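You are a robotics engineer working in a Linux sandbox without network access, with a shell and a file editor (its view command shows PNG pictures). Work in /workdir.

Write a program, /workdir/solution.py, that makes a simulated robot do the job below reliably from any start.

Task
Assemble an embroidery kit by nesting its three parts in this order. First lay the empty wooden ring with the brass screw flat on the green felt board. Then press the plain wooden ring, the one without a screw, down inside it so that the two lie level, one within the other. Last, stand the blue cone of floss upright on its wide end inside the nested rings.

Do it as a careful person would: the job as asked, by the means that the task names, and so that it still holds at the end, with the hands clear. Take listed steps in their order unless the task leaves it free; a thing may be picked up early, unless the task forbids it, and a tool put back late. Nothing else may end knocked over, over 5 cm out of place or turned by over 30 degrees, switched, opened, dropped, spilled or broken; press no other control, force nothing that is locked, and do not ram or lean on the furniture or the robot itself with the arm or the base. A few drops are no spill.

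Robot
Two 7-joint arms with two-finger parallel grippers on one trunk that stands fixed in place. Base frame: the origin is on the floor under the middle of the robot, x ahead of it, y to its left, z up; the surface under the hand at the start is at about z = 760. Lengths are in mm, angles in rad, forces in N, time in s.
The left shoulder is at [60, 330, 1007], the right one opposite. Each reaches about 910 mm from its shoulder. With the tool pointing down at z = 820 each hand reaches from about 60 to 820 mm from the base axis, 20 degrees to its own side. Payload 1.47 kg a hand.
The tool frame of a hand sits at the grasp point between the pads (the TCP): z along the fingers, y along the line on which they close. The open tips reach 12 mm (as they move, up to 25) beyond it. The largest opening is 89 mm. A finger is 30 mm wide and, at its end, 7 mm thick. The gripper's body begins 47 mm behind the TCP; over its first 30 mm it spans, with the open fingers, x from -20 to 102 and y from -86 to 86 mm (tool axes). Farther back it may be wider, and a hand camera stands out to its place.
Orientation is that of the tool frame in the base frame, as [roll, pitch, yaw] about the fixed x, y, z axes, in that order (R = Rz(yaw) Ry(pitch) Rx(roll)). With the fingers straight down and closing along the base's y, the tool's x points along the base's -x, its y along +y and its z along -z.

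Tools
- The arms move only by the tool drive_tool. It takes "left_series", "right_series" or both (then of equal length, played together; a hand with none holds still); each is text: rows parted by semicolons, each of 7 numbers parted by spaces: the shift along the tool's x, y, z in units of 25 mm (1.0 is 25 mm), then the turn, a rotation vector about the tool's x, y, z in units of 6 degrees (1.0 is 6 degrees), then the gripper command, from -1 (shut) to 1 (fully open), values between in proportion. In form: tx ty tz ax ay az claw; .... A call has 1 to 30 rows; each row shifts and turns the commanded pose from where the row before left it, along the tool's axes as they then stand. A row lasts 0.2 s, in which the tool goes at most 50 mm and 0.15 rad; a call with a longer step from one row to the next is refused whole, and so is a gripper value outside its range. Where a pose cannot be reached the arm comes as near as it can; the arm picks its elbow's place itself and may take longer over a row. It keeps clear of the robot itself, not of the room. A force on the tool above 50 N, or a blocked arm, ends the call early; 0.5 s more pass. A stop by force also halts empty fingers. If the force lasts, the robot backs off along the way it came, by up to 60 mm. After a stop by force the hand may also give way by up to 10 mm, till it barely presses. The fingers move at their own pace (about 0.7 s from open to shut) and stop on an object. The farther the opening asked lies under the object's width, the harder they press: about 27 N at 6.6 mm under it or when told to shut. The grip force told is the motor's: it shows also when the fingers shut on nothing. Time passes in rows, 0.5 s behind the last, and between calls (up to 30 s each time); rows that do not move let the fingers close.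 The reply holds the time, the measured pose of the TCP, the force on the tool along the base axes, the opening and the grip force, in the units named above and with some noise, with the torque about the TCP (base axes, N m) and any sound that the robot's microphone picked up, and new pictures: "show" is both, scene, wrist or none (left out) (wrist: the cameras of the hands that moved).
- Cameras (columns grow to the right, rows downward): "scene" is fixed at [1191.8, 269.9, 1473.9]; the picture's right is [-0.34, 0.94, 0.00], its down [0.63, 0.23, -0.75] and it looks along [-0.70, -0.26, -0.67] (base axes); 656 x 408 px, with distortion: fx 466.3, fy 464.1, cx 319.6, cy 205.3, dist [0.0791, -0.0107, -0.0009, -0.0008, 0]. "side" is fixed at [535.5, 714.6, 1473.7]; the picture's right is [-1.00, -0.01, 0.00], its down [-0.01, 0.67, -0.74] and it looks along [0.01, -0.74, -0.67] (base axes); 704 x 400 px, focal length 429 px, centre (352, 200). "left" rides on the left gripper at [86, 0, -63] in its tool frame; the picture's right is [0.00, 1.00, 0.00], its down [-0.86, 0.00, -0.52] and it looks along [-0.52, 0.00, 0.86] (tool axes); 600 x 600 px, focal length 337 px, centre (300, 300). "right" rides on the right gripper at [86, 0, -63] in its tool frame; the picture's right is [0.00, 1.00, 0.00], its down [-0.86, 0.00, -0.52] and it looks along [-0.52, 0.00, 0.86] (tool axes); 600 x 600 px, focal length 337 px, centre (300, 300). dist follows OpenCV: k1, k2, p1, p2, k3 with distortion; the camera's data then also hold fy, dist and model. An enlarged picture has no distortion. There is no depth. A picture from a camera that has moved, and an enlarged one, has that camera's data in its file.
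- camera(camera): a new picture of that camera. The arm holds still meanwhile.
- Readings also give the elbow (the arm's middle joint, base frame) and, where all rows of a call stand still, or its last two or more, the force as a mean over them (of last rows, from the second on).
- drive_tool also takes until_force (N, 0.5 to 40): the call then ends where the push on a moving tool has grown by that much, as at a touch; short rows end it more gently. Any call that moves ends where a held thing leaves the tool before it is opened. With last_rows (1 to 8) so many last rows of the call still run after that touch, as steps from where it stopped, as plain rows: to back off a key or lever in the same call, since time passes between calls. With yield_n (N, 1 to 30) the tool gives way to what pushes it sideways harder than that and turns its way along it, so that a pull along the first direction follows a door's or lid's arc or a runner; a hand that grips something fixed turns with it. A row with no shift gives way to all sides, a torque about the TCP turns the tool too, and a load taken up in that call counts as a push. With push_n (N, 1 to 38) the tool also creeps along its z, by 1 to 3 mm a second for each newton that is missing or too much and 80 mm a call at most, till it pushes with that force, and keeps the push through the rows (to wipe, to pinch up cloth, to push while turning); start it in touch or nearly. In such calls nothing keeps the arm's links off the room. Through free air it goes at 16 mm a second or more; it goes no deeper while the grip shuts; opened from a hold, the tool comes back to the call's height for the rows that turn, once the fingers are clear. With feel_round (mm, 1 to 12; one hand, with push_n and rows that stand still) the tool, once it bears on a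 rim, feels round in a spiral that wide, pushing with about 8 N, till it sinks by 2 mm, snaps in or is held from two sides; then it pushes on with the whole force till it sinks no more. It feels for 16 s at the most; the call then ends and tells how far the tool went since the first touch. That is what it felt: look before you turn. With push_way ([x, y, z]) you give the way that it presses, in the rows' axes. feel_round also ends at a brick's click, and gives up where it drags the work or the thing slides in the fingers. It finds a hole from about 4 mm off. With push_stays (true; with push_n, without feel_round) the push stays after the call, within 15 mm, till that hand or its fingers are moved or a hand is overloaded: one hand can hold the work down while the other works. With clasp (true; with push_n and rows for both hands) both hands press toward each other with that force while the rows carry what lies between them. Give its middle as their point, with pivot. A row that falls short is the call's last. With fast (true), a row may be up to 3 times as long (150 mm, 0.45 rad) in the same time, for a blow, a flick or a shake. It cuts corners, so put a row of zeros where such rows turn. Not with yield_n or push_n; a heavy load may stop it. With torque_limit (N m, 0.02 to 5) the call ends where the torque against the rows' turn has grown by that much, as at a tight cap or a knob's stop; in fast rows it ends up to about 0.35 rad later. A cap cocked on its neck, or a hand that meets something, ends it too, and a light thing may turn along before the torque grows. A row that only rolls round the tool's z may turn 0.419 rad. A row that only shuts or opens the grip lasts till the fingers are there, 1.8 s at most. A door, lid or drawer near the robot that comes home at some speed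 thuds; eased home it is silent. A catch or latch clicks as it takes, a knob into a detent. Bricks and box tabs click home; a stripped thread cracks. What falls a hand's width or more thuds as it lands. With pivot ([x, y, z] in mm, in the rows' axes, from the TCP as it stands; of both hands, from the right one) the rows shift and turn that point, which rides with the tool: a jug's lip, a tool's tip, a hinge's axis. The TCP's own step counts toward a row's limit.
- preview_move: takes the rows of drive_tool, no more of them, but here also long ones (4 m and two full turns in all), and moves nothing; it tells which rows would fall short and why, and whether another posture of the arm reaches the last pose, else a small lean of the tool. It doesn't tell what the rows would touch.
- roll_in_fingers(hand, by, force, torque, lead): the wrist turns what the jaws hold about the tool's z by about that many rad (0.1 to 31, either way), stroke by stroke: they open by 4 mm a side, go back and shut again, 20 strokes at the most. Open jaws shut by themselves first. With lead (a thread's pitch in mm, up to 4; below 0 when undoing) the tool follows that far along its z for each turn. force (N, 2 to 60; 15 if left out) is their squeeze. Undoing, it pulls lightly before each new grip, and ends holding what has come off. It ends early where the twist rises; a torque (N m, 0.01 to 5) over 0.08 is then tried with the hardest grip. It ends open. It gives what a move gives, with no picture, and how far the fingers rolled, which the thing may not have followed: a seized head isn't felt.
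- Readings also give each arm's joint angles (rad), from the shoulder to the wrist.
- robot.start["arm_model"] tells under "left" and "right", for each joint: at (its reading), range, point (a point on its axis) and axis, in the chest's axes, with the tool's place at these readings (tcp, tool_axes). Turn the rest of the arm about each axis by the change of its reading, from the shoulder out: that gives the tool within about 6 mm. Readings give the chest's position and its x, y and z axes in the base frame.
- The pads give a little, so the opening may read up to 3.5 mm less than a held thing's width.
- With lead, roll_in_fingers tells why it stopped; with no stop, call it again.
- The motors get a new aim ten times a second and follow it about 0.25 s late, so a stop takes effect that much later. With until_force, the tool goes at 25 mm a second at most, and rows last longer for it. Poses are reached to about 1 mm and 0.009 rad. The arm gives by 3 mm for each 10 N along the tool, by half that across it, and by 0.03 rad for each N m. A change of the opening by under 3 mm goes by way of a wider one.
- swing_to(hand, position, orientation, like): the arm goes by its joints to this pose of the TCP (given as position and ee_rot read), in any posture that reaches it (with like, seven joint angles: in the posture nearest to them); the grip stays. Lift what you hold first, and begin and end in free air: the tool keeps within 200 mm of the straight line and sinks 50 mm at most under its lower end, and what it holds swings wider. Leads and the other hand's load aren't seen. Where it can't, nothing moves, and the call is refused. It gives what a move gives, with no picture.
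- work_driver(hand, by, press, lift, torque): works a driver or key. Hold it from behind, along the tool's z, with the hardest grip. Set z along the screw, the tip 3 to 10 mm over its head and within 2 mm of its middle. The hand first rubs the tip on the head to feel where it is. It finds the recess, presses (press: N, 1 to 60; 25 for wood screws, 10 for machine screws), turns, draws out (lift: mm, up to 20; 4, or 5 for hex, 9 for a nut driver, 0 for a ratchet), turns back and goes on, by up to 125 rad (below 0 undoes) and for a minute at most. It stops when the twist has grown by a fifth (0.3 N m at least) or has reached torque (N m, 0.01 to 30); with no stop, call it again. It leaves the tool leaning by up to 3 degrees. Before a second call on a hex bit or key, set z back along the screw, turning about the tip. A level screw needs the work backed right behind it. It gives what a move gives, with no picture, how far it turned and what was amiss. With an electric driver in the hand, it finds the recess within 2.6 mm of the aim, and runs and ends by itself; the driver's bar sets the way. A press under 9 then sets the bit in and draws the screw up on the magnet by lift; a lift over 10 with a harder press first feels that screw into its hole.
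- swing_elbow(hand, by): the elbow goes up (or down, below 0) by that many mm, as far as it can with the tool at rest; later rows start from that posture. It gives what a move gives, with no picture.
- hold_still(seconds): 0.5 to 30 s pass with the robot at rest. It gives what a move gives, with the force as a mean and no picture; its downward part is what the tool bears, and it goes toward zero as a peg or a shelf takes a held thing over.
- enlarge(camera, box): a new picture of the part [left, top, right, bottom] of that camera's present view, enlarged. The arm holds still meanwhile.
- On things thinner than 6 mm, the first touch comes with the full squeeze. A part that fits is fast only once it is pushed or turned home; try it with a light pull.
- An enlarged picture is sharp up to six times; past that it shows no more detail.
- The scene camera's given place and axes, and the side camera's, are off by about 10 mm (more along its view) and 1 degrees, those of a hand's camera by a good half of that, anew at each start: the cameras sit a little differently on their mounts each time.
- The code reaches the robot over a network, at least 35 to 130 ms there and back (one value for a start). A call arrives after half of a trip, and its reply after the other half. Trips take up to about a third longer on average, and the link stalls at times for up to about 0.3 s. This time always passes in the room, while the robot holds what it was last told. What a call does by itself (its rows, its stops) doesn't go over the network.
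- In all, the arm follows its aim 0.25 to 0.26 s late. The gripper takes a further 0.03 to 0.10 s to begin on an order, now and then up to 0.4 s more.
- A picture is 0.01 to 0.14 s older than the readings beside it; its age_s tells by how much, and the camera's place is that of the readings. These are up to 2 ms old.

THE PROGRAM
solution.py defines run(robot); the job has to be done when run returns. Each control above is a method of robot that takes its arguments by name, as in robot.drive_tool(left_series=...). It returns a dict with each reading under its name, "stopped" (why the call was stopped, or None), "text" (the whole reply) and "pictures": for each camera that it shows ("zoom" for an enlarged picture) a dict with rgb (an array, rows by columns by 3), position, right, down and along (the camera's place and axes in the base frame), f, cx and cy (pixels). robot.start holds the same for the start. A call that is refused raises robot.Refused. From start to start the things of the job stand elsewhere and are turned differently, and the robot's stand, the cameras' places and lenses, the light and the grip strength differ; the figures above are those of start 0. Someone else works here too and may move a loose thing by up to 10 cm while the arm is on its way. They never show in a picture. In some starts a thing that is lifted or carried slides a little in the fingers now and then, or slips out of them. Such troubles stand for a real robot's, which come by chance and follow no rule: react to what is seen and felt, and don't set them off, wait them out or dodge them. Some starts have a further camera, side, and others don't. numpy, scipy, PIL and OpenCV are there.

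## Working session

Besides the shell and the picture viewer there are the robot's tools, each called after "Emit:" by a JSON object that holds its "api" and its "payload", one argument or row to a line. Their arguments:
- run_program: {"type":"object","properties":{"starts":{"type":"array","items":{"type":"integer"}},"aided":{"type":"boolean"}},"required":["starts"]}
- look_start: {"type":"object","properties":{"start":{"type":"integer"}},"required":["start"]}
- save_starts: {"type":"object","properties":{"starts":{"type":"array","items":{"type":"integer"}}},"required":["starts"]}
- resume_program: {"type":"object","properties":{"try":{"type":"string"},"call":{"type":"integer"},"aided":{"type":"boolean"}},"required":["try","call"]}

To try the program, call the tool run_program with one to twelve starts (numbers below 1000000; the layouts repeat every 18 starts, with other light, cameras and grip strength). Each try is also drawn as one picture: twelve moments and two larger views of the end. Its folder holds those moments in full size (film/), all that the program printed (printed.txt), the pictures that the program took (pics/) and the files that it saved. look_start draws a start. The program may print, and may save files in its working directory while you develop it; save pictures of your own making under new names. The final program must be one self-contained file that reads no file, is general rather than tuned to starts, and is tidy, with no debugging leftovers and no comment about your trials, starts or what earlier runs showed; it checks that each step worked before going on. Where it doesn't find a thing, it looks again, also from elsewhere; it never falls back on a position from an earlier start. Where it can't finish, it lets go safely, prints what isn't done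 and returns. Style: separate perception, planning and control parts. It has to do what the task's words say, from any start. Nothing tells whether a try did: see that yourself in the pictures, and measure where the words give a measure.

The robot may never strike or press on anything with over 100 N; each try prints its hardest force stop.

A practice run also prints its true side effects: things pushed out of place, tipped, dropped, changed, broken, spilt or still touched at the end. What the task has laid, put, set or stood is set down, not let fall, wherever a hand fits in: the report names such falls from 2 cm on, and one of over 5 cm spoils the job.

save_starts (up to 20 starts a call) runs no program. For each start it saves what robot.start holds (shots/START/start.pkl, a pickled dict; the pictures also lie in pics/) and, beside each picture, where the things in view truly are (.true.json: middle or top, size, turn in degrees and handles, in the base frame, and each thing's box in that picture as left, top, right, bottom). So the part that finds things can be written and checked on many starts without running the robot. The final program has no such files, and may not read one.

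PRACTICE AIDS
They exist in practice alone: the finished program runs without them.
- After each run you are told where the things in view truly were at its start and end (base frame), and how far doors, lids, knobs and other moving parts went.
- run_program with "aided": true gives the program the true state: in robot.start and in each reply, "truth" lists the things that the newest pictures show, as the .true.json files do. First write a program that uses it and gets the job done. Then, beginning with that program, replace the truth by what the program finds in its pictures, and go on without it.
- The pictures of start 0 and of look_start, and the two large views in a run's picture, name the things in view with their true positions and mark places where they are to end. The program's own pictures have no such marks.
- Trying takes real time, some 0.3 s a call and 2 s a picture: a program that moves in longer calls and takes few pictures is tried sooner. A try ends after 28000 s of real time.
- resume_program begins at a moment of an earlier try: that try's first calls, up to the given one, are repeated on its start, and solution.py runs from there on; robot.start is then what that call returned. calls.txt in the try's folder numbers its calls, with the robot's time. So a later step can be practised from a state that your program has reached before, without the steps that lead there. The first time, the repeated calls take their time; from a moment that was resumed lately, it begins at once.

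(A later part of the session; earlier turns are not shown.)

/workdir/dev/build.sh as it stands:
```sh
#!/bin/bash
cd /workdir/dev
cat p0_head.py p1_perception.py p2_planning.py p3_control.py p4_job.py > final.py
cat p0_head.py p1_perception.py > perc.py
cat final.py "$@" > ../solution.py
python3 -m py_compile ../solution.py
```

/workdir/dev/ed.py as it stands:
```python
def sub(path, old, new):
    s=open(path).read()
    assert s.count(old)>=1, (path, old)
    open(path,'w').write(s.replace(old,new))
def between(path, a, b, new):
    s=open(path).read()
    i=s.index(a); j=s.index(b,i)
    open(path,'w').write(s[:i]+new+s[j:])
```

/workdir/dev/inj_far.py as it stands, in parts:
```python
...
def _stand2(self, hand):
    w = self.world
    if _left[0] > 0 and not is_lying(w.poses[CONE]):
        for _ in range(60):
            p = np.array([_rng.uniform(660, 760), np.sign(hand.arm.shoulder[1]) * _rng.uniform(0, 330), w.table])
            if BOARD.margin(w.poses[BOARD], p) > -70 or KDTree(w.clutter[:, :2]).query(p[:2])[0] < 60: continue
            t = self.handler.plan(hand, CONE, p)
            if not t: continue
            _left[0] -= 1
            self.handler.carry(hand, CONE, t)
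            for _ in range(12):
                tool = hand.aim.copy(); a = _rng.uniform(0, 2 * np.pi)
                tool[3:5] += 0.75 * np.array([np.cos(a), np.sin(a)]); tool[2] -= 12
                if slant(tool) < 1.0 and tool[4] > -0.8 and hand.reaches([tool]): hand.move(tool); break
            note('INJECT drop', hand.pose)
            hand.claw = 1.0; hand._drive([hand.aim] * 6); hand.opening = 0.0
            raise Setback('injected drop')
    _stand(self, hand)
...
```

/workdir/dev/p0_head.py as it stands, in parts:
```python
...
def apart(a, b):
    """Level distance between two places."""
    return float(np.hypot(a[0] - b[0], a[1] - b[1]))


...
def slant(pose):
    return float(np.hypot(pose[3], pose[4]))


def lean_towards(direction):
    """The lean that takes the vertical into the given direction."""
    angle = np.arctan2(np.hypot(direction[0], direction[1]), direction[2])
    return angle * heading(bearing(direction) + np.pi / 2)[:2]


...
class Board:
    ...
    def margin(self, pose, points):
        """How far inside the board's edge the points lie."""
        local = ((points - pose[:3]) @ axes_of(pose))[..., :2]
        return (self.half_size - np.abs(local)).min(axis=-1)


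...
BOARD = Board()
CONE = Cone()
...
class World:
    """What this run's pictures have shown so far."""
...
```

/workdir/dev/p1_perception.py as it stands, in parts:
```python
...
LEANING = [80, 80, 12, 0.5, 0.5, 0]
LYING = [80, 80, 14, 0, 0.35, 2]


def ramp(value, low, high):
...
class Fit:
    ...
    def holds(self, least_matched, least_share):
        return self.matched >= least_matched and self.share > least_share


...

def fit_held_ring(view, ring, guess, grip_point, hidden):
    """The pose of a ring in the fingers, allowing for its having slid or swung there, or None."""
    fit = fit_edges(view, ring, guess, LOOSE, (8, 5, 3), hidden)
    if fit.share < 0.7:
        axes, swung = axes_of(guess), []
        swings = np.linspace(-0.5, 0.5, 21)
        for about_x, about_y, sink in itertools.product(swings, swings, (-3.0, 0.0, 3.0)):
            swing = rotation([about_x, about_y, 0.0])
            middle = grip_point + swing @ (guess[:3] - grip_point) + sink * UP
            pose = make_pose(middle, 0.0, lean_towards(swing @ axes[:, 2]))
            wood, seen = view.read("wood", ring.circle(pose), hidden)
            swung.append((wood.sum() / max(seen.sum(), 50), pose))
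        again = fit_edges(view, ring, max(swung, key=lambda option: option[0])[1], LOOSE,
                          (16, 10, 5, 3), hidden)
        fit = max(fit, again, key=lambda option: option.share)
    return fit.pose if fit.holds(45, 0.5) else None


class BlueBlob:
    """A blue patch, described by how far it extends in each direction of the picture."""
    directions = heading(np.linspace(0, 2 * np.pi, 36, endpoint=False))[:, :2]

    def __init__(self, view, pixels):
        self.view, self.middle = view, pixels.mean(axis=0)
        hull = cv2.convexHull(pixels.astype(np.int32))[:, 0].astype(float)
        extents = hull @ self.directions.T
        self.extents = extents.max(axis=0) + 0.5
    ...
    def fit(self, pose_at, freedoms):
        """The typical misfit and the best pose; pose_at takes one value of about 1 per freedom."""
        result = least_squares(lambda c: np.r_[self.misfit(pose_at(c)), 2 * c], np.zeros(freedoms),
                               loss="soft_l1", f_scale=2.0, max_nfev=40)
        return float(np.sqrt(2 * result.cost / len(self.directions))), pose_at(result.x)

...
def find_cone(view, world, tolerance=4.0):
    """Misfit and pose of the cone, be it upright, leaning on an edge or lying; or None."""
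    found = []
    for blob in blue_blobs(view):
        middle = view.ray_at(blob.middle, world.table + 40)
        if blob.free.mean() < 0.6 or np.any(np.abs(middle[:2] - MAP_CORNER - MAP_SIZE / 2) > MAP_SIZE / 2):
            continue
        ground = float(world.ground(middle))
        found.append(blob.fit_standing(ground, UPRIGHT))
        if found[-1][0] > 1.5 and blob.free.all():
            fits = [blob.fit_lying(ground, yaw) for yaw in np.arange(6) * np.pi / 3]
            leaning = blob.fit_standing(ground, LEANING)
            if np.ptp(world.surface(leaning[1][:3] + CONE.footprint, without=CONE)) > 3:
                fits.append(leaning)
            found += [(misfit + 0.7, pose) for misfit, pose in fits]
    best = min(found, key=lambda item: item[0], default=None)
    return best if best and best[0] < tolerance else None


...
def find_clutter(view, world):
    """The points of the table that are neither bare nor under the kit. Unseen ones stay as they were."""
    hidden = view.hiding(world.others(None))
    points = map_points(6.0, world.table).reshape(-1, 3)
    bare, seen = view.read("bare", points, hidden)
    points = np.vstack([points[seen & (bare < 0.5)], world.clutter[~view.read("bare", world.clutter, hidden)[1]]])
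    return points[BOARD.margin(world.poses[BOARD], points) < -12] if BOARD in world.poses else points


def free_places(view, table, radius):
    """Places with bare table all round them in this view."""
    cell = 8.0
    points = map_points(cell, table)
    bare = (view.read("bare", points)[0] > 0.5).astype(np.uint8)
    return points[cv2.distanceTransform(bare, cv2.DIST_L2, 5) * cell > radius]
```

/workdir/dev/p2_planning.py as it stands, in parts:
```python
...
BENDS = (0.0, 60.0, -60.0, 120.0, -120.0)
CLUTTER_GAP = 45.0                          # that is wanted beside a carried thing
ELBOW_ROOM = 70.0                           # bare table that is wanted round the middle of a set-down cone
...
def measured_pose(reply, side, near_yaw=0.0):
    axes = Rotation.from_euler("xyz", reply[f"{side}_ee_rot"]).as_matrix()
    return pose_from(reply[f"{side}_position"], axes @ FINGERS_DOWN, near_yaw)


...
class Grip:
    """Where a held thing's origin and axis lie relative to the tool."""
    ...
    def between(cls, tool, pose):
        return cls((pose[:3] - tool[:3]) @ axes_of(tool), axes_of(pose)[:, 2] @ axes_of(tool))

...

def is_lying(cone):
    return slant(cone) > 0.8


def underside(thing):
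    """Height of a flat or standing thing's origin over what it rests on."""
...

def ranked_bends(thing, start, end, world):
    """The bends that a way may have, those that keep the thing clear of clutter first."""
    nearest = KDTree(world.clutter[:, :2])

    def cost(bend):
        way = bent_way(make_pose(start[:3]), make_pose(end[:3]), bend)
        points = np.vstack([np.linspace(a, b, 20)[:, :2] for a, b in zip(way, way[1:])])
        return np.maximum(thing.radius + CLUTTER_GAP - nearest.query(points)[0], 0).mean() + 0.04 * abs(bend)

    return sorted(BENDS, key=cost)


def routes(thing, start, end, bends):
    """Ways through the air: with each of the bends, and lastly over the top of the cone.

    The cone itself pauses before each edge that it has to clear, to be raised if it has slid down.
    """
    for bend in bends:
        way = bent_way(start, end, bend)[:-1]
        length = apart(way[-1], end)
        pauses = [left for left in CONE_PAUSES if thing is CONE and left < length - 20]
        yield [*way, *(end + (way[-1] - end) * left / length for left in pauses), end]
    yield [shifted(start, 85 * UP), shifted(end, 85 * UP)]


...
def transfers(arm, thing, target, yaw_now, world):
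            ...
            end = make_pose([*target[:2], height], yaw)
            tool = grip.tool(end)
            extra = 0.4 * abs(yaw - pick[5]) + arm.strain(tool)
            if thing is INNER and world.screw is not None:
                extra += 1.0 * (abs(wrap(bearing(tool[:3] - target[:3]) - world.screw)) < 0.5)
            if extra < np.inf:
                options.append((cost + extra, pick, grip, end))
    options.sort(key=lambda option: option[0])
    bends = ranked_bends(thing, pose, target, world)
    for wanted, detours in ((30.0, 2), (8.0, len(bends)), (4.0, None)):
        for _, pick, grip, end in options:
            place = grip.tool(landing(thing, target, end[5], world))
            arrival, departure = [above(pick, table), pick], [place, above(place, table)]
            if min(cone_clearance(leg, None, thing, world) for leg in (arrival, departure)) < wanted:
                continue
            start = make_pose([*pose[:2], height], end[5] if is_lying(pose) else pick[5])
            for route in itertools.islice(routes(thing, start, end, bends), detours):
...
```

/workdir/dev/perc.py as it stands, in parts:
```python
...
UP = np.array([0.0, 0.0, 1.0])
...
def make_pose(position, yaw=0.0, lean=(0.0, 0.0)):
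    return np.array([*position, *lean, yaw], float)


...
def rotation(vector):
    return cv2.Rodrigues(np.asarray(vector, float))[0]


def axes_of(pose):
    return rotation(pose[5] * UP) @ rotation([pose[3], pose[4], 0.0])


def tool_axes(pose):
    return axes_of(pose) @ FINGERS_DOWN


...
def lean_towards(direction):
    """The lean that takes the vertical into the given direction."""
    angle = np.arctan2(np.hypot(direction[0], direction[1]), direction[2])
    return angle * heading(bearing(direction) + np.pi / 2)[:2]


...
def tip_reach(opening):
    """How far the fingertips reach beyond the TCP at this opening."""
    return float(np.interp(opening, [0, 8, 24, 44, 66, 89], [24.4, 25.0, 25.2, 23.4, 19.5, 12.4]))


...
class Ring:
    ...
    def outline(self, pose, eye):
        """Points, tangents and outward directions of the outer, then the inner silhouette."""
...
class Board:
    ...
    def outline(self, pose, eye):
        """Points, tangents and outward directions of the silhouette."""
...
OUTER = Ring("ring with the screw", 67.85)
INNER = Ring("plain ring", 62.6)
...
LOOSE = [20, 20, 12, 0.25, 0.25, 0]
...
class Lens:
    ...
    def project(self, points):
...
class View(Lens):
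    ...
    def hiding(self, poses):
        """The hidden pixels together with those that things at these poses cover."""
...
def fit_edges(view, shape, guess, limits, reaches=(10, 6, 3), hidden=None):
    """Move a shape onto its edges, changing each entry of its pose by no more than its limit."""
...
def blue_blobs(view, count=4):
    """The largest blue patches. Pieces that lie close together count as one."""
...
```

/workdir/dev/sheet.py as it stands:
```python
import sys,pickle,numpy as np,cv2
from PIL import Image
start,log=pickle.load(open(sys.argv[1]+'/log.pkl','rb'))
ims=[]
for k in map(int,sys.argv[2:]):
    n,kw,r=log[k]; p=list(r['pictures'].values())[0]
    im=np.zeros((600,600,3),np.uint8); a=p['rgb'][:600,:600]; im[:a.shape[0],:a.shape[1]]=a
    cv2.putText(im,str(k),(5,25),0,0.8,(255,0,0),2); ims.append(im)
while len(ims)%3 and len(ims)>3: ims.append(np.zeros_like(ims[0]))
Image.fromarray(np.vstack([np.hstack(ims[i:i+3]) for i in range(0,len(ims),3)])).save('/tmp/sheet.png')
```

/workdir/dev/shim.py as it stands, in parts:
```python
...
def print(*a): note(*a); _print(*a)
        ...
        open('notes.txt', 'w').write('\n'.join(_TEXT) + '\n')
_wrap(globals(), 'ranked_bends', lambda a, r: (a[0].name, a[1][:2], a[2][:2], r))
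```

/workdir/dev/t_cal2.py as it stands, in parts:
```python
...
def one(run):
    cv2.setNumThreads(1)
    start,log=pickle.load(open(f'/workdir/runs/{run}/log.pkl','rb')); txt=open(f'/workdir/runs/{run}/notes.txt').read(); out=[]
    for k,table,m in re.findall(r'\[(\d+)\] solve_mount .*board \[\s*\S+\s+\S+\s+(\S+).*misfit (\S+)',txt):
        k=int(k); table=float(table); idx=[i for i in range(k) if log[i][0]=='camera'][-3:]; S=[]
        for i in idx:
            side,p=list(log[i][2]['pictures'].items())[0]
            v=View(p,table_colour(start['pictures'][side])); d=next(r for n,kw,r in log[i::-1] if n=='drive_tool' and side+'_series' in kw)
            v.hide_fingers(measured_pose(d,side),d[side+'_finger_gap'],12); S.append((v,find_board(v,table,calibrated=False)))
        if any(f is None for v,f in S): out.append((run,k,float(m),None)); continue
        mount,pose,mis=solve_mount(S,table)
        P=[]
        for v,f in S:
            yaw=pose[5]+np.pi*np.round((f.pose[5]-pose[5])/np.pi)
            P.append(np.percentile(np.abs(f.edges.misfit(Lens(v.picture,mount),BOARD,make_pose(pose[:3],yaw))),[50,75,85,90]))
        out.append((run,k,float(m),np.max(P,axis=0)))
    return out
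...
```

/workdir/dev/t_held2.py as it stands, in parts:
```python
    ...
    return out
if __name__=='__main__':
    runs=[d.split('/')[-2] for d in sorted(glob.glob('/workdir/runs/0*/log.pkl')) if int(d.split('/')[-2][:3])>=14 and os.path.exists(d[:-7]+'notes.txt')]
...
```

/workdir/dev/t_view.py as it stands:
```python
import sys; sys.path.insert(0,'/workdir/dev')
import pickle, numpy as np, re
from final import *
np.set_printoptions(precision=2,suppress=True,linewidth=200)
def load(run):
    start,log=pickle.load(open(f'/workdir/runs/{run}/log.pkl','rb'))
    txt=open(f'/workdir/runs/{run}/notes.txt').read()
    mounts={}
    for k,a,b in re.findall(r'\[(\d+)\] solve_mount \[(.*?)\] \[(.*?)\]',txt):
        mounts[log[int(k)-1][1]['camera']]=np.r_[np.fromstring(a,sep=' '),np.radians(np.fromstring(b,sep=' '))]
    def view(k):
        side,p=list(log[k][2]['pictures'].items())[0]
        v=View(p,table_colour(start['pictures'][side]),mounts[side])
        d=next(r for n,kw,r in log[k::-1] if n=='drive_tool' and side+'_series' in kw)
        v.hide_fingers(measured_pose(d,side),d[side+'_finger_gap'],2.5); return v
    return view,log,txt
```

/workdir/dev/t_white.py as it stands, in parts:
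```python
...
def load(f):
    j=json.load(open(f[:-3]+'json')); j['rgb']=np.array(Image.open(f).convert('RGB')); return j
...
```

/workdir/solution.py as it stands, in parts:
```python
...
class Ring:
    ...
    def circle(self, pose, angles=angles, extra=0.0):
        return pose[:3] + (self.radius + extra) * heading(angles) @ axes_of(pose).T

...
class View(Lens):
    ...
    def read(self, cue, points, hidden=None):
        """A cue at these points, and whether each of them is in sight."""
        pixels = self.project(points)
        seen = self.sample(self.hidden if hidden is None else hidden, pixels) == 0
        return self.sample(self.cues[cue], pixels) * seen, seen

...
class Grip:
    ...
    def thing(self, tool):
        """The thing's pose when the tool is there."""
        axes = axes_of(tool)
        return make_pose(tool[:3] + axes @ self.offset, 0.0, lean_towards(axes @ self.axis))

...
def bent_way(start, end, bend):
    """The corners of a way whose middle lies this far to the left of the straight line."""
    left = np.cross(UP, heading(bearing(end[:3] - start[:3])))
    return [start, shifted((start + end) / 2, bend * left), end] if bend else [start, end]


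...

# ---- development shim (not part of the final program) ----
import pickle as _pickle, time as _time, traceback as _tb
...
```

```bash
cd /workdir/dev; cat > t_replay.py <<'EOF'
import sys,pickle,numpy as np,importlib.util
class Done(BaseException): pass
class Replay:
    class Refused(Exception): pass
    def __init__(s,run): s.start,s.log=pickle.load(open(f'/workdir/runs/{run}/log.pkl','rb')); s.k=0
    def __getattr__(s,name):
        def call(**kw):
            if s.k>=len(s.log) or s.log[s.k][0]!=name: raise Done()
            r=s.log[s.k][2]; s.k+=1
            if isinstance(r,tuple): raise s.Refused(r[1])
            return r
        return call
def module(run):
    src=open(f'/workdir/runs/{run}/solution.py').read().split('# ---- development shim')[0]
    import types; m=types.ModuleType('m'); sys.modules['m']=m; exec(src,m.__dict__); return m
if __name__=='__main__':
    import cv2; from PIL import Image
    ims=[]
    for run in sys.argv[1:]:
        m=module(run); rb=m.ranked_bends; n=[0]
        def f(thing,a,b,w):
            r=rb(thing,a,b,w); im=np.full((400,600,3),255,np.uint8)
            P=lambda p:(int((p[1]+600)/2),int((p[0]-240)/2))
            for p in w.clutter: cv2.circle(im,P(p),1,(255,0,0),-1)
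            for t,p in w.poses.items(): cv2.circle(im,P(p),int(getattr(t,'radius',100)/2),(0,150,0),1)
            way=m.bent_way(a,b,r[0])
            for u,v in zip(way,way[1:]): cv2.line(im,P(u),P(v),(0,0,255),2)
            cv2.putText(im,run+' '+thing.name,(5,390),0,0.6,(0,0,0),1); cv2.rectangle(im,(0,0),(599,399),(0,0,0))
            ims.append(cv2.resize(im,(480,320),interpolation=cv2.INTER_AREA)); n[0]+=1
            if n[0]==3: raise Done()
            return r
        m.ranked_bends=f
        try: m.run(Replay(run))
        except Done: pass
        while len(ims)%3: ims.append(np.zeros_like(ims[0]))
    Image.fromarray(np.vstack([np.hstack(ims[i:i+3]) for i in range(0,len(ims),3)])).save('/tmp/map.png')
EOF
python3 t_replay.py 039_start404 039_start0 039_start3 039_start5; python3 - <<'EOF'
import subprocess,numpy as np
from PIL import Image
subprocess.run('python3 sheet.py ../runs/039_start16 83 89 91',shell=True); a=np.array(Image.open('/tmp/sheet.png'))
subprocess.run('python3 sheet.py ../runs/039_start5 167 173 188',shell=True); b=np.array(Image.open('/tmp/sheet.png'))
Image.fromarray(np.vstack([a,b])).resize((1440,960)).save('/tmp/sheet.png')
EOF
sed -n 96,100p ../runs/039_start5/notes.txt | cut -c1-200
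```

```text
Setback: the ring with the screw has left the fingers
Setback: the right hand did not arrive: stopped in row 1 (right hand): the held thing left the tool; the commanded pose is now the measured one
[171] plan right blue cone None
[174] find_cone none
[174] Setback: the blue cone is no longer where it was
[177] find_cone none
[177] survey felt  ['felt (570.7 -19.8 759.8 s0.000)', 'ring (571.0 -19.1 773.9 s0.012)', 'plain(571.2 -19.5 773.6 s0.004)', 'blue (776.7 -314.5 779.3 s1.711)'] screw 60 {}
```

View /tmp/map.png

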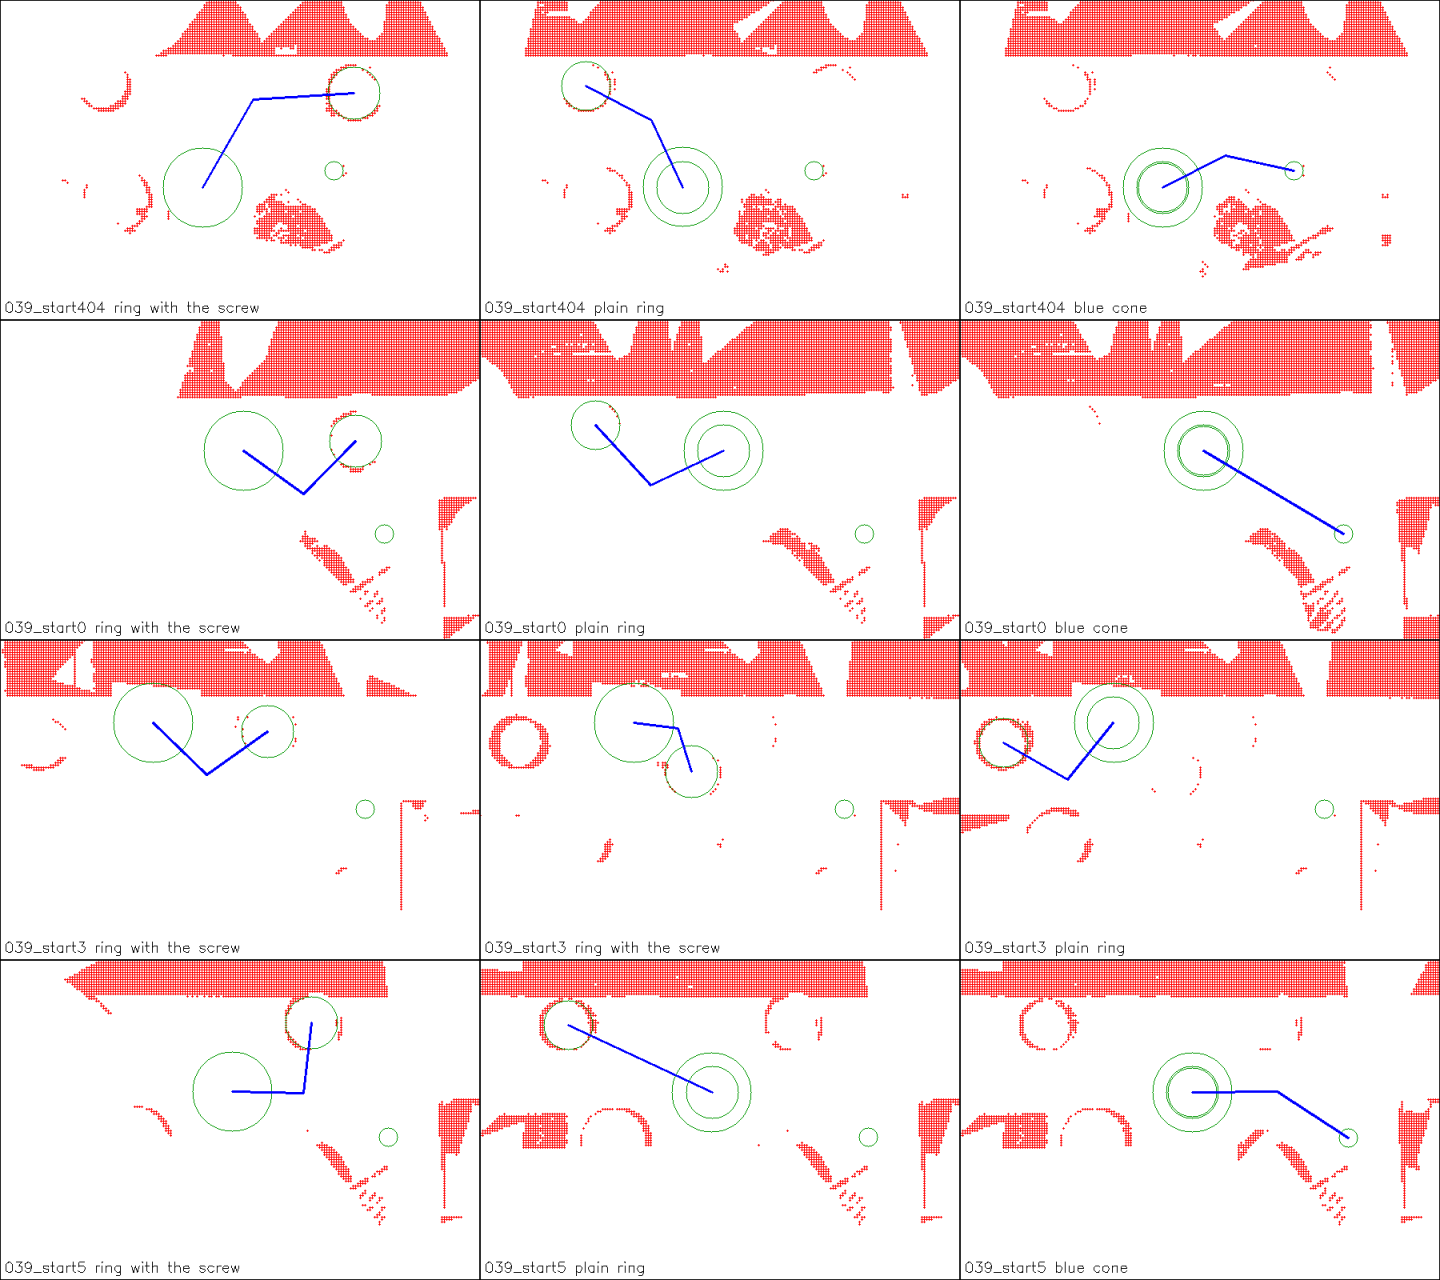

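View /tmp/sheet.png

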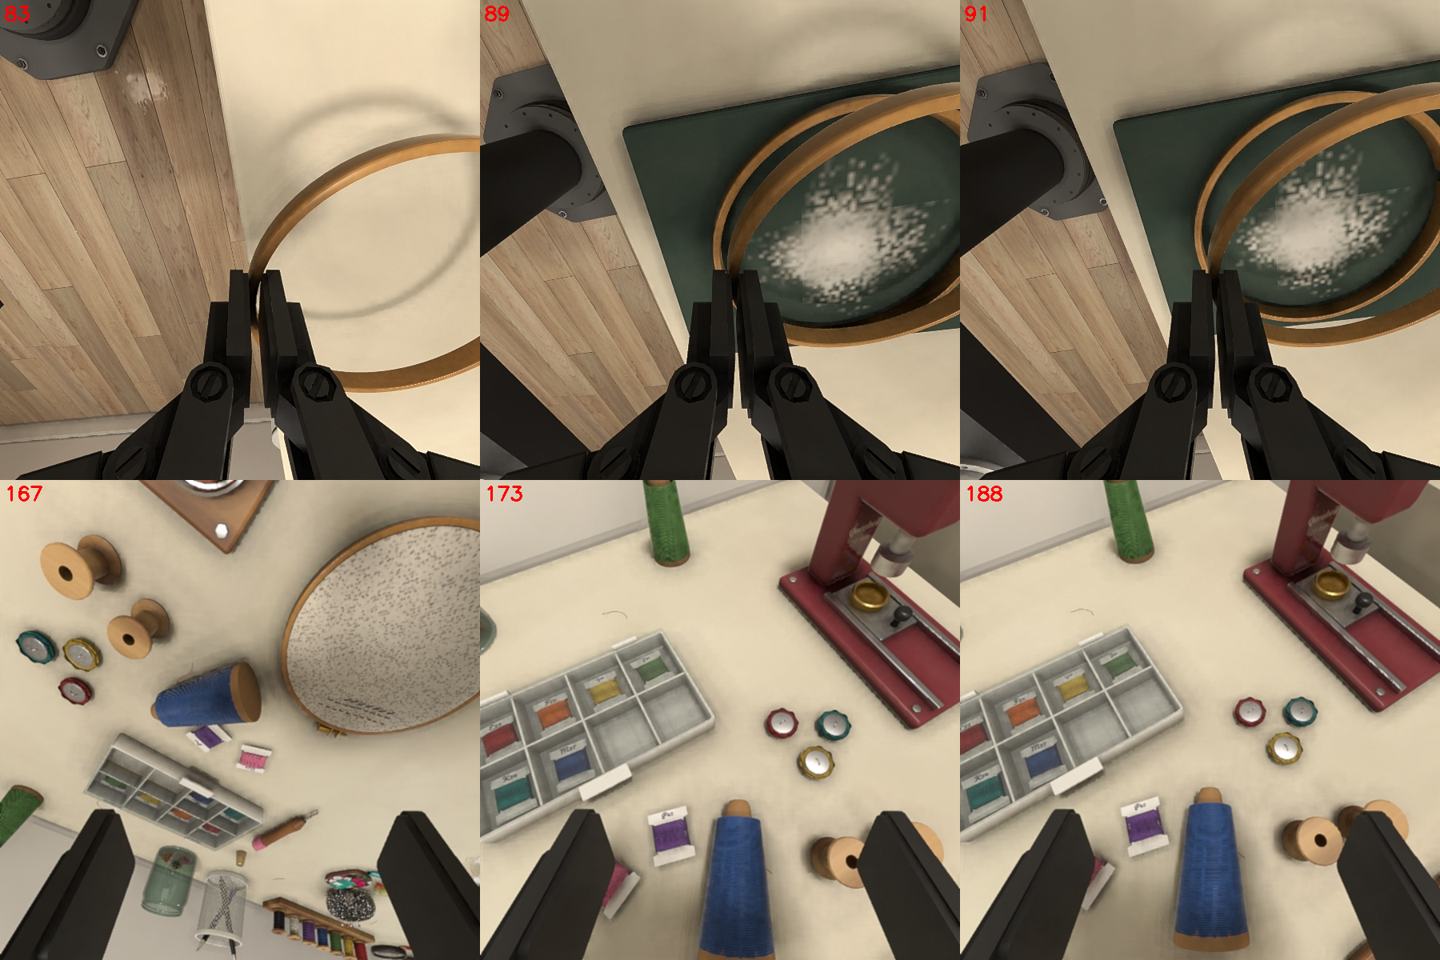

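```bash
cd /workdir/dev; cat > t_16.py <<'EOF'
from t_view import *
from PIL import Image
view,log,txt=load('039_start16')
ims=[]
for k in (89,91):
    v=view(k)
    d=next(r for n,kw,r in log[k::-1] if n=='drive_tool')
    tool=measured_pose(d,'right'); print(tool,d['right_finger_gap'])
    g=Grip(np.array([1.12,62.53,-24.82]),np.array([0,0,1.])); guess=g.thing(tool)
    pinch=tool[:3]+tool_axes(tool)[:,2]*(tip_reach(6)-2)
    hidden=v.hiding({OUTER:make_pose([548.1,7.5,774.2])})
    f=fit_edges(v,INNER,guess,LOOSE,(8,5,3),hidden); print(guess,f.pose,f.matched,f.share)
    axes, swung = axes_of(guess), []
    swings = np.linspace(-0.5, 0.5, 21)
    for about_x, about_y, sink in itertools.product(swings, swings, (-3.0, 0.0, 3.0)):
        swing = rotation([about_x, about_y, 0.0])
        middle = pinch + swing @ (guess[:3] - pinch) + sink * UP
        pose = make_pose(middle, 0.0, lean_towards(swing @ axes[:, 2]))
        wood, seen = v.read("wood", INNER.circle(pose), hidden)
        swung.append((wood.sum() / max(seen.sum(), 50), pose,seen.sum()))
    swung.sort(key=lambda o:-o[0])
    im=v.picture['rgb'].copy(); im[hidden>0]//=2
    for s,p,n in swung[:6]:
        f=fit_edges(v,INNER,p,LOOSE,(16,10,5,3),hidden); print(round(s,2),n,p,'->',f.pose,f.matched,round(f.share,2))
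    f=fit_edges(v,INNER,swung[0][1],LOOSE,(16,10,5,3),hidden)
    for p in v.project(INNER.outline(f.pose,v.eye)[0]): cv2.circle(im,tuple(np.round(p).astype(int)),1,(0,255,255),-1)
    ims.append(im)
Image.fromarray(np.hstack(ims)).save('/tmp/sheet.png')
EOF
python3 t_16.py; python3 - <<'EOF'
import pickle
s,l=pickle.load(open('/workdir/runs/039_start16/log.pkl','rb'))
for k in range(81,95):
    n,kw,r=l[k]; print(k,n,r.get('right_position'),r.get('right_finger_gap'),r.get('right_wrist_force'),r.get('stopped'))
EOF
```

```text
[487.4   22.   832.1    0.     0.    -1.79] 3.9
[548.27   7.5  807.38   0.    -0.     0.  ] [551.86  21.91 801.68   0.19   0.02   0.  ] 47 0.7580645161290323
0.48 48 [547.81   6.11 802.1   -0.45   0.15   0.  ] -> [543.81  13.62 813.82  -0.2    0.22   0.  ] 19 0.27
0.47 51 [547.76   6.12 801.34  -0.4    0.15   0.  ] -> [543.86  14.63 813.11  -0.15   0.21   0.  ] 21 0.31
0.47 67 [546.84   6.78 793.8   -0.1    0.2    0.  ] -> [550.76  19.23 799.19   0.15   0.06   0.  ] 43 0.58
0.47 52 [547.7    6.16 800.57  -0.35   0.15   0.  ] -> [545.04  15.72 812.3   -0.1    0.16   0.  ] 22 0.34
0.47 47 [547.87   6.15 802.86  -0.5    0.15   0.  ] -> [542.48  12.48 814.63  -0.25   0.27   0.  ] 18 0.24
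0.47 53 [547.44   5.41 799.98  -0.5    0.2    0.  ] -> [541.77  10.91 811.74  -0.25   0.3    0.  ] 19 0.22
[486.6   21.7  847.7    0.     0.    -1.79] 3.9
[547.47   7.2  822.98   0.    -0.     0.  ] [549.93  16.27 823.18   0.02  -0.05   0.  ] 18 0.20930232558139536
0.74 47 [543.99   8.36 800.69   0.1    0.3    0.  ] -> [550.62  18.51 812.68   0.16   0.05   0.  ] 57 0.53
0.68 58 [544.1    7.76 801.38   0.05   0.3    0.  ] -> [550.51  18.87 813.37   0.16   0.05   0.  ] 59 0.56
0.67 50 [543.99   8.36 803.69   0.1    0.3    0.  ] -> [550.43  20.43 815.66   0.18   0.05   0.  ] 67 0.65
0.66 53 [544.94   8.21 803.58   0.1    0.25   0.  ] -> [551.1   20.41 815.57   0.18   0.02   0.  ] 88 0.89
0.61 58 [544.1    7.76 804.38   0.05   0.3    0.  ] -> [550.35  20.75 816.21   0.18   0.05   0.  ] 67 0.64
0.6 41 [543.89   8.99 800.03   0.15   0.3    0.  ] -> [549.62  18.43 811.82   0.16   0.08   0.  ] 46 0.49
81 drive_tool [432.0, -376.8, 790.0] 6.1 [-0.1, -0.5, 0.1] None
82 drive_tool [432.6, -377.1, 826.6] 6.1 [-0.3, -0.1, -1.1] None
83 camera None None None None
84 drive_tool [431.9, -376.3, 825.5] 6.1 [-0.4, -0.2, -0.2] None
85 drive_tool [578.3, -192.4, 825.9] 3.9 [-0.4, 0.0, 0.0] None
86 drive_tool [487.0, 22.2, 825.6] 3.9 [-0.4, -0.2, -0.6] None
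87 drive_tool [487.5, 22.3, 833.5] 3.9 [0.4, -1.0, -0.3] None
88 drive_tool [487.4, 22.0, 832.1] 3.9 [-1.0, 0.3, -0.7] None
89 camera None None None None
90 drive_tool [486.6, 21.7, 847.7] 3.9 [-0.3, 0.0, -0.4] None
91 camera None None None None
92 drive_tool [487.7, 22.1, 803.9] 3.9 [0.5, 0.6, 1.1] stopped in row 21 (right hand): the force on the tool changed by as much as was asked; the commanded pose now lies on the row's line, as far along as the tool got
93 drive_tool [486.9, 21.4, 803.8] 28.0 [-0.8, -0.7, 0.2] None
94 drive_tool [487.0, 21.9, 900.4] 28.0 [0.0, -0.2, -0.2] None
```

View /tmp/sheet.png

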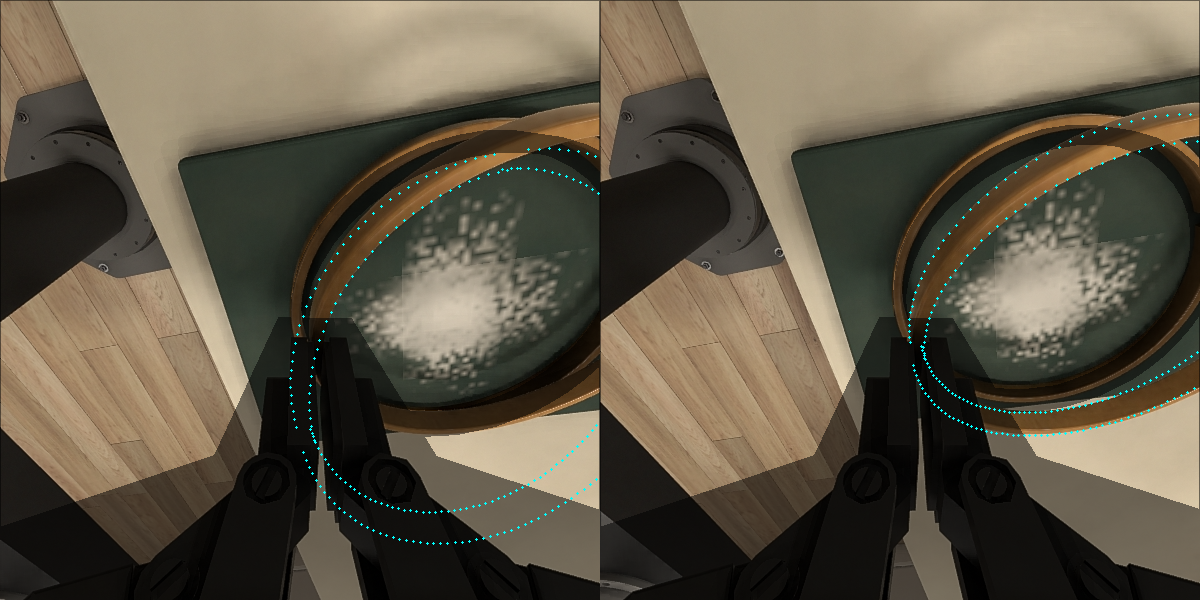

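```bash
cd /workdir/dev; cat > e5.py <<'EOF'
from ed import *
between('p1_perception.py','def fit_held_ring','class BlueBlob','''def fit_held_ring(view, ring, guess, grip_point, hidden):
    """The pose of a ring in the fingers, allowing for its having slid or swung there, or None."""
    def wood_share(pose):
        wood, seen = view.read("wood", ring.circle(pose), hidden)
        return wood.sum() / max(seen.sum(), 50)

    fits = [fit_edges(view, ring, guess, LOOSE, (8, 5, 3), hidden)]
    if fits[0].share < 0.8:
        leans, axis = np.linspace(-0.5, 0.5, 21), axes_of(guess)[:, 2]
        for turn in (-0.2, 0.0, 0.2):
            swings = [rotation([*lean, 0.0]) @ rotation(turn * UP) for lean in itertools.product(leans, leans)]
            swung = [make_pose(grip_point + swing @ (guess[:3] - grip_point) + rise * UP, 0.0,
                               lean_towards(swing @ axis)) for swing in swings for rise in (-4.0, 0.0, 3.0)]
            fits.append(fit_edges(view, ring, max(swung, key=wood_share), LOOSE, (16, 10, 5, 3), hidden))
    best = max((fit for fit in fits if fit.holds(45, 0.5)), key=lambda fit: fit.share, default=None)
    return best and best.pose


''')
sub('p1_perception.py','''            found += [(misfit + 0.7, pose) for misfit, pose in fits]
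''','''            found += [(misfit + 0.7, pose) for misfit, pose in fits]
        elif found[-1][0] > 1.5 and known is not None and is_lying(known):
            found.append(blob.fit(lambda c: known + c * STILL_LYING, 6))
''')
sub('p1_perception.py','''be it upright, leaning on an edge or lying; or None."""
    found = []
''','''be it upright, leaning on an edge or lying; or None.

    A patch that is partly out of sight says too little to be fitted freely as a lying cone.
    """
    found, known = [], world.poses.get(CONE)
''')
sub('p1_perception.py','''LYING = [80, 80, 14, 0, 0.35, 2]
''','''LYING = [80, 80, 14, 0, 0.35, 2]
STILL_LYING = [8, 8, 3, 0, 0.05, 0.15]
''')
sub('p2_planning.py','''def is_lying(cone):
    return slant(cone) > 0.8


''','')
sub('p0_head.py','''def lean_towards(''','''def is_lying(cone):
    return slant(cone) > 0.8


def lean_towards(''')
between('p1_perception.py','''    return points[BOARD.margin(''','def free_places','''    for thing, pose in world.poses.items():
        inside = (BOARD.margin(pose, points) if thing is BOARD else
                  thing.radius - np.linalg.norm((points - pose[:3])[:, :2], axis=1))
        points = points[inside < -25]
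    return points


''')
between('p2_planning.py','def ranked_bends','def routes(','''def ranked_bends(start, end, world):
    """The bends that a way may have: first those that keep off clutter, and of them the least."""
    nearest = KDTree(world.clutter[:, :2])

    def crowding(a, b):
        gaps = nearest.query(np.linspace(a[:2], b[:2], 30))[0]
        return np.maximum(CLUTTER_GAP - gaps, 0).mean() * apart(a, b)

    def cost(bend):
        way = bent_way(make_pose(start[:3]), make_pose(end[:3]), bend)
        return sum(map(crowding, way, way[1:])) + 30 * abs(bend)

    return sorted(BENDS, key=cost)


''')
sub('p2_planning.py','ranked_bends(thing, pose, target, world)','ranked_bends(pose, target, world)')
sub('p2_planning.py','CLUTTER_GAP = 45.0                          # that is wanted beside a carried thing','CLUTTER_GAP = 80.0                          # wanted between clutter and the middle of a carried thing')
sub('shim.py',"(a[0].name, a[1][:2], a[2][:2], r)","(a[0][:2], a[1][:2], r)")
EOF
python3 e5.py; ./build.sh shim.py inj_far.py; awk 'length>115' p?_*.py; cat t_held2.py | head -40; cat t_held.py | head -40
cat > t_5.py <<'EOF'
from t_view import *
import time
view,log,txt=load('039_start5')
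w=World(759.8,{CONE:np.array([776.66,-314.52,779.28,0,1.71,5.76])})
for k in (173,188,203): print(find_cone(view(k),w))
view,log,txt=load('039_start16')
for k in (89,91):
    v=view(k); d=next(r for n,kw,r in log[k::-1] if n=='drive_tool'); tool=measured_pose(d,'right')
    g=Grip(np.array([1.12,62.53,-24.82]),np.array([0,0,1.])); guess=g.thing(tool)
    pinch=tool[:3]+tool_axes(tool)[:,2]*(tip_reach(3.9)-2); t=time.time()
    print(fit_held_ring(v,INNER,guess,pinch,v.hiding({OUTER:make_pose([548.1,7.5,774.2])})),time.time()-t)
EOF
python3 t_5.py
```

```text
import sys,glob,os; sys.path.insert(0,'/workdir/dev')
from t_view import *
from multiprocessing import Pool
def fit(view,guess,tool,slack):
    axes=axes_of(tool); across=np.cross(axes[:,1],axes_of(guess)[:,2])
    def pose_at(c):
        c=c*slack
        swing=rotation(0.05*c[3]*axes[:,1]+0.03*c[4]*across)
        place=tool[:3]+swing@(guess-tool)[:3]+axes@(c[:3]*[4,2,5])
        return make_pose(place,0.0,lean_towards(swing@axes_of(guess)[:,2]))
    return min([b.fit(pose_at,5) for b in blue_blobs(view,count=2)],key=lambda i:i[0],default=(np.inf,guess))
def old(view,guess,tool):
    axes=axes_of(tool)
    def pose_at(change):
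        swing = rotation(0.05 * change[3] * axes[:, 1])
        place = tool[:3] + swing @ (guess - tool)[:3] + axes @ (change[:3] * [4, 3, 5])
        return make_pose(place, 0.0, lean_towards(swing @ axes_of(guess)[:, 2]))
    return min([b.fit(pose_at,4) for b in blue_blobs(view,count=2)],key=lambda i:i[0],default=(np.inf,guess))
def one(run):
    cv2.setNumThreads(1)
    view,log,txt=load(run); out=[]
    for k,off,ax,gap in re.findall(r'\[(\d+)\] check_grip .* off \[(.*?)\] axis \[(.*?)\] gap (\S+)',txt):
        if float(gap)<20: continue
        k=int(k)-1; side=log[k][1]['camera']; v=view(k)
        d=next(r for n,kw,r in log[k::-1] if n=='drive_tool' and side+'_series' in kw); tool=measured_pose(d,side)
        a=np.fromstring(ax,sep=' '); g=Grip(np.fromstring(off,sep=' '),a/np.linalg.norm(a)).thing(tool)
        R=[old(v,g,tool),fit(v,g,tool,1),fit(v,g,tool,4)]
        out.append((run,k,float(gap),[(round(m,2),round(float(np.linalg.norm((p-g)[:3])),1),round(float(np.linalg.norm((p-g)[3:5])),2)) for m,p in R],(R[2][1]-g)))
    return out
if __name__=='__main__':
    runs=[d.split('/')[-2] for d in sorted(glob.glob('/workdir/runs/0*/log.pkl')) if int(d.split('/')[-2][:3])>=14 and os.path.exists(d[:-7]+'notes.txt')]
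    R=[x for o in Pool(2).map(one,runs) for x in o]; print(len(R))
    A=np.array([r[3] for r in R]); ok=A[:,0,0]<1
    print('held by old',ok.sum(),'median',np.median(A[ok],0).tolist(),'max',A[ok].max(0).tolist())
    for r,o in zip(R,ok):
        if not o: print(*r)
import sys,glob,re; from t_survey import *
for run in sorted(glob.glob('../runs/01[123]_start*')):
    G={}
    for l in open(run+'/notes.txt'):
        m=re.match(r'\[(\d+)\] check_grip .* off \[(.*?)\] axis \[(.*?)\] gap (.*)',l)
        if m and float(m[4])>20: G[int(m[1])-1]=Grip(np.array(m[2].split(),float),np.array(m[3].split(),float))
    out=[];prev=None
    for k,side,v,tool,gap,T,board in views(run):
        if k not in G: prev=None; continue
        g=prev or G[k]; prev=g; guess=g.thing(tool); axes=axes_of(tool)
        def pose_at(change):
            swing = rotation(0.05 * change[3] * axes[:, 1])
            place = tool[:3] + swing @ (guess - tool)[:3] + axes @ (change[:3] * [4, 3, 5])
            return make_pose(place, 0.0, lean_towards(swing @ axes_of(guess)[:, 2]))
        f=min([b.fit(pose_at,4) for b in blue_blobs(v,2)],key=lambda x:x[0])
        out.append('%d: %.2f d%.0f a%.2f |'%(k,f[0],np.linalg.norm((f[1]-guess)[:3]),np.linalg.norm(axes_of(f[1])[:,2]-axes_of(guess)[:,2])))
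    print(run[-7:],*out)
None
None
None
[550.76  19.32 795.51   0.18   0.08   0.  ] 1.537276029586792
[550.94  21.26 816.79   0.19   0.02   0.  ] 1.341616153717041
```

```bash
cd /workdir/dev; cat > t_5.py <<'EOF'
from t_view import *
view,log,txt=load('039_start5')
known=np.array([776.66,-314.52,779.28,0,1.71,5.76])
w=World(759.8,{CONE:known})
for k in (173,188,203):
    v=view(k)
    for b in blue_blobs(v): print(k,b.middle,b.size,b.free.mean(),b.fit(lambda c: known + c * STILL_LYING, 6))
EOF
python3 t_5.py
```

```text
173 [321.01 495.83] 97.98979538707079 0.4722222222222222 (0.5337072074147963, array([ 768.83, -311.9 ,  780.05,    0.  ,    1.67,    5.72]))
173 [114.73 355.56] 32.49615361854384 1.0 (5.468617943965301, array([ 998.72, -217.13,  656.61,    0.  ,    2.45,    6.86]))
188 [312.6  488.73] 105.14276009312292 0.4722222222222222 (0.646567400659341, array([ 768.87, -311.55,  781.59,    0.  ,    1.65,    5.71]))
188 [103.62 351.34] 32.18695387886216 1.0 (5.589239360156459, array([1000.6 , -219.01,  661.86,    0.  ,    2.42,    6.83]))
203 [313.42 488.72] 105.02856754235964 0.4722222222222222 (0.5981311151514151, array([ 768.85, -312.07,  781.05,    0.  ,    1.67,    5.71]))
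203 [102.04 352.55] 32.32645975048923 1.0 (5.439972637945804, array([1011.55, -212.05,  642.83,    0.  ,    2.42,    6.85]))
```

```bash
cd /workdir/dev; cat > e6.py <<'EOF'
from ed import *
sub('p1_perception.py','''        elif found[-1][0] > 1.5 and known is not None and is_lying(known):
            found.append(blob.fit(lambda c: known + c * STILL_LYING, 6))
''','')
sub('p1_perception.py','''    for blob in blue_blobs(view):
        middle =''','''    for blob in blue_blobs(view):
        if known is not None and is_lying(known) and 0.3 < blob.free.mean() < 1:
            found.append(blob.fit(lambda c: known + np.tanh(c) * STILL_LYING, 6))
        middle =''')
sub('p1_perception.py','STILL_LYING = [8, 8, 3, 0, 0.05, 0.15]','STILL_LYING = [20, 20, 6, 0, 0.1, 0.3]')
sub('p1_perception.py','A patch that is partly out of sight says too little to be fitted freely as a lying cone.','A patch that is partly out of sight counts as a lying cone only where one is known to lie.')
sub('inj_far.py',"tool[3:5] += 0.75 * np.array([np.cos(a), np.sin(a)]); tool[2] -= 12","tool[3:5] += 1.0 * np.array([np.cos(a), np.sin(a)]); tool[2] -= 22")
sub('inj_far.py',"if slant(tool) < 1.0 and tool[4] > -0.8 and","if slant(tool) < 1.05 and tool[4] > -0.6 and abs(tool[3]) < 0.6 and")
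sub('inj_far.py',"range(12)","range(40)")
EOF
python3 e6.py; ./build.sh shim.py inj_far.py; cat > t_5.py <<'EOF'
from t_view import *
view,log,txt=load('039_start5')
w=World(759.8,{CONE:np.array([776.66,-314.52,779.28,0,1.71,5.76])})
for k in (173,188,203): print(find_cone(view(k),w))
EOF
python3 t_5.py
```

```text
(0.3620642728879299, array([ 768.8 , -311.55,  781.2 ,    0.  ,    1.66,    5.71]))
(0.45421240501014054, array([ 768.85, -311.57,  781.81,    0.  ,    1.65,    5.71]))
(0.4297907261722237, array([ 768.85, -311.94,  781.26,    0.  ,    1.65,    5.71]))
```

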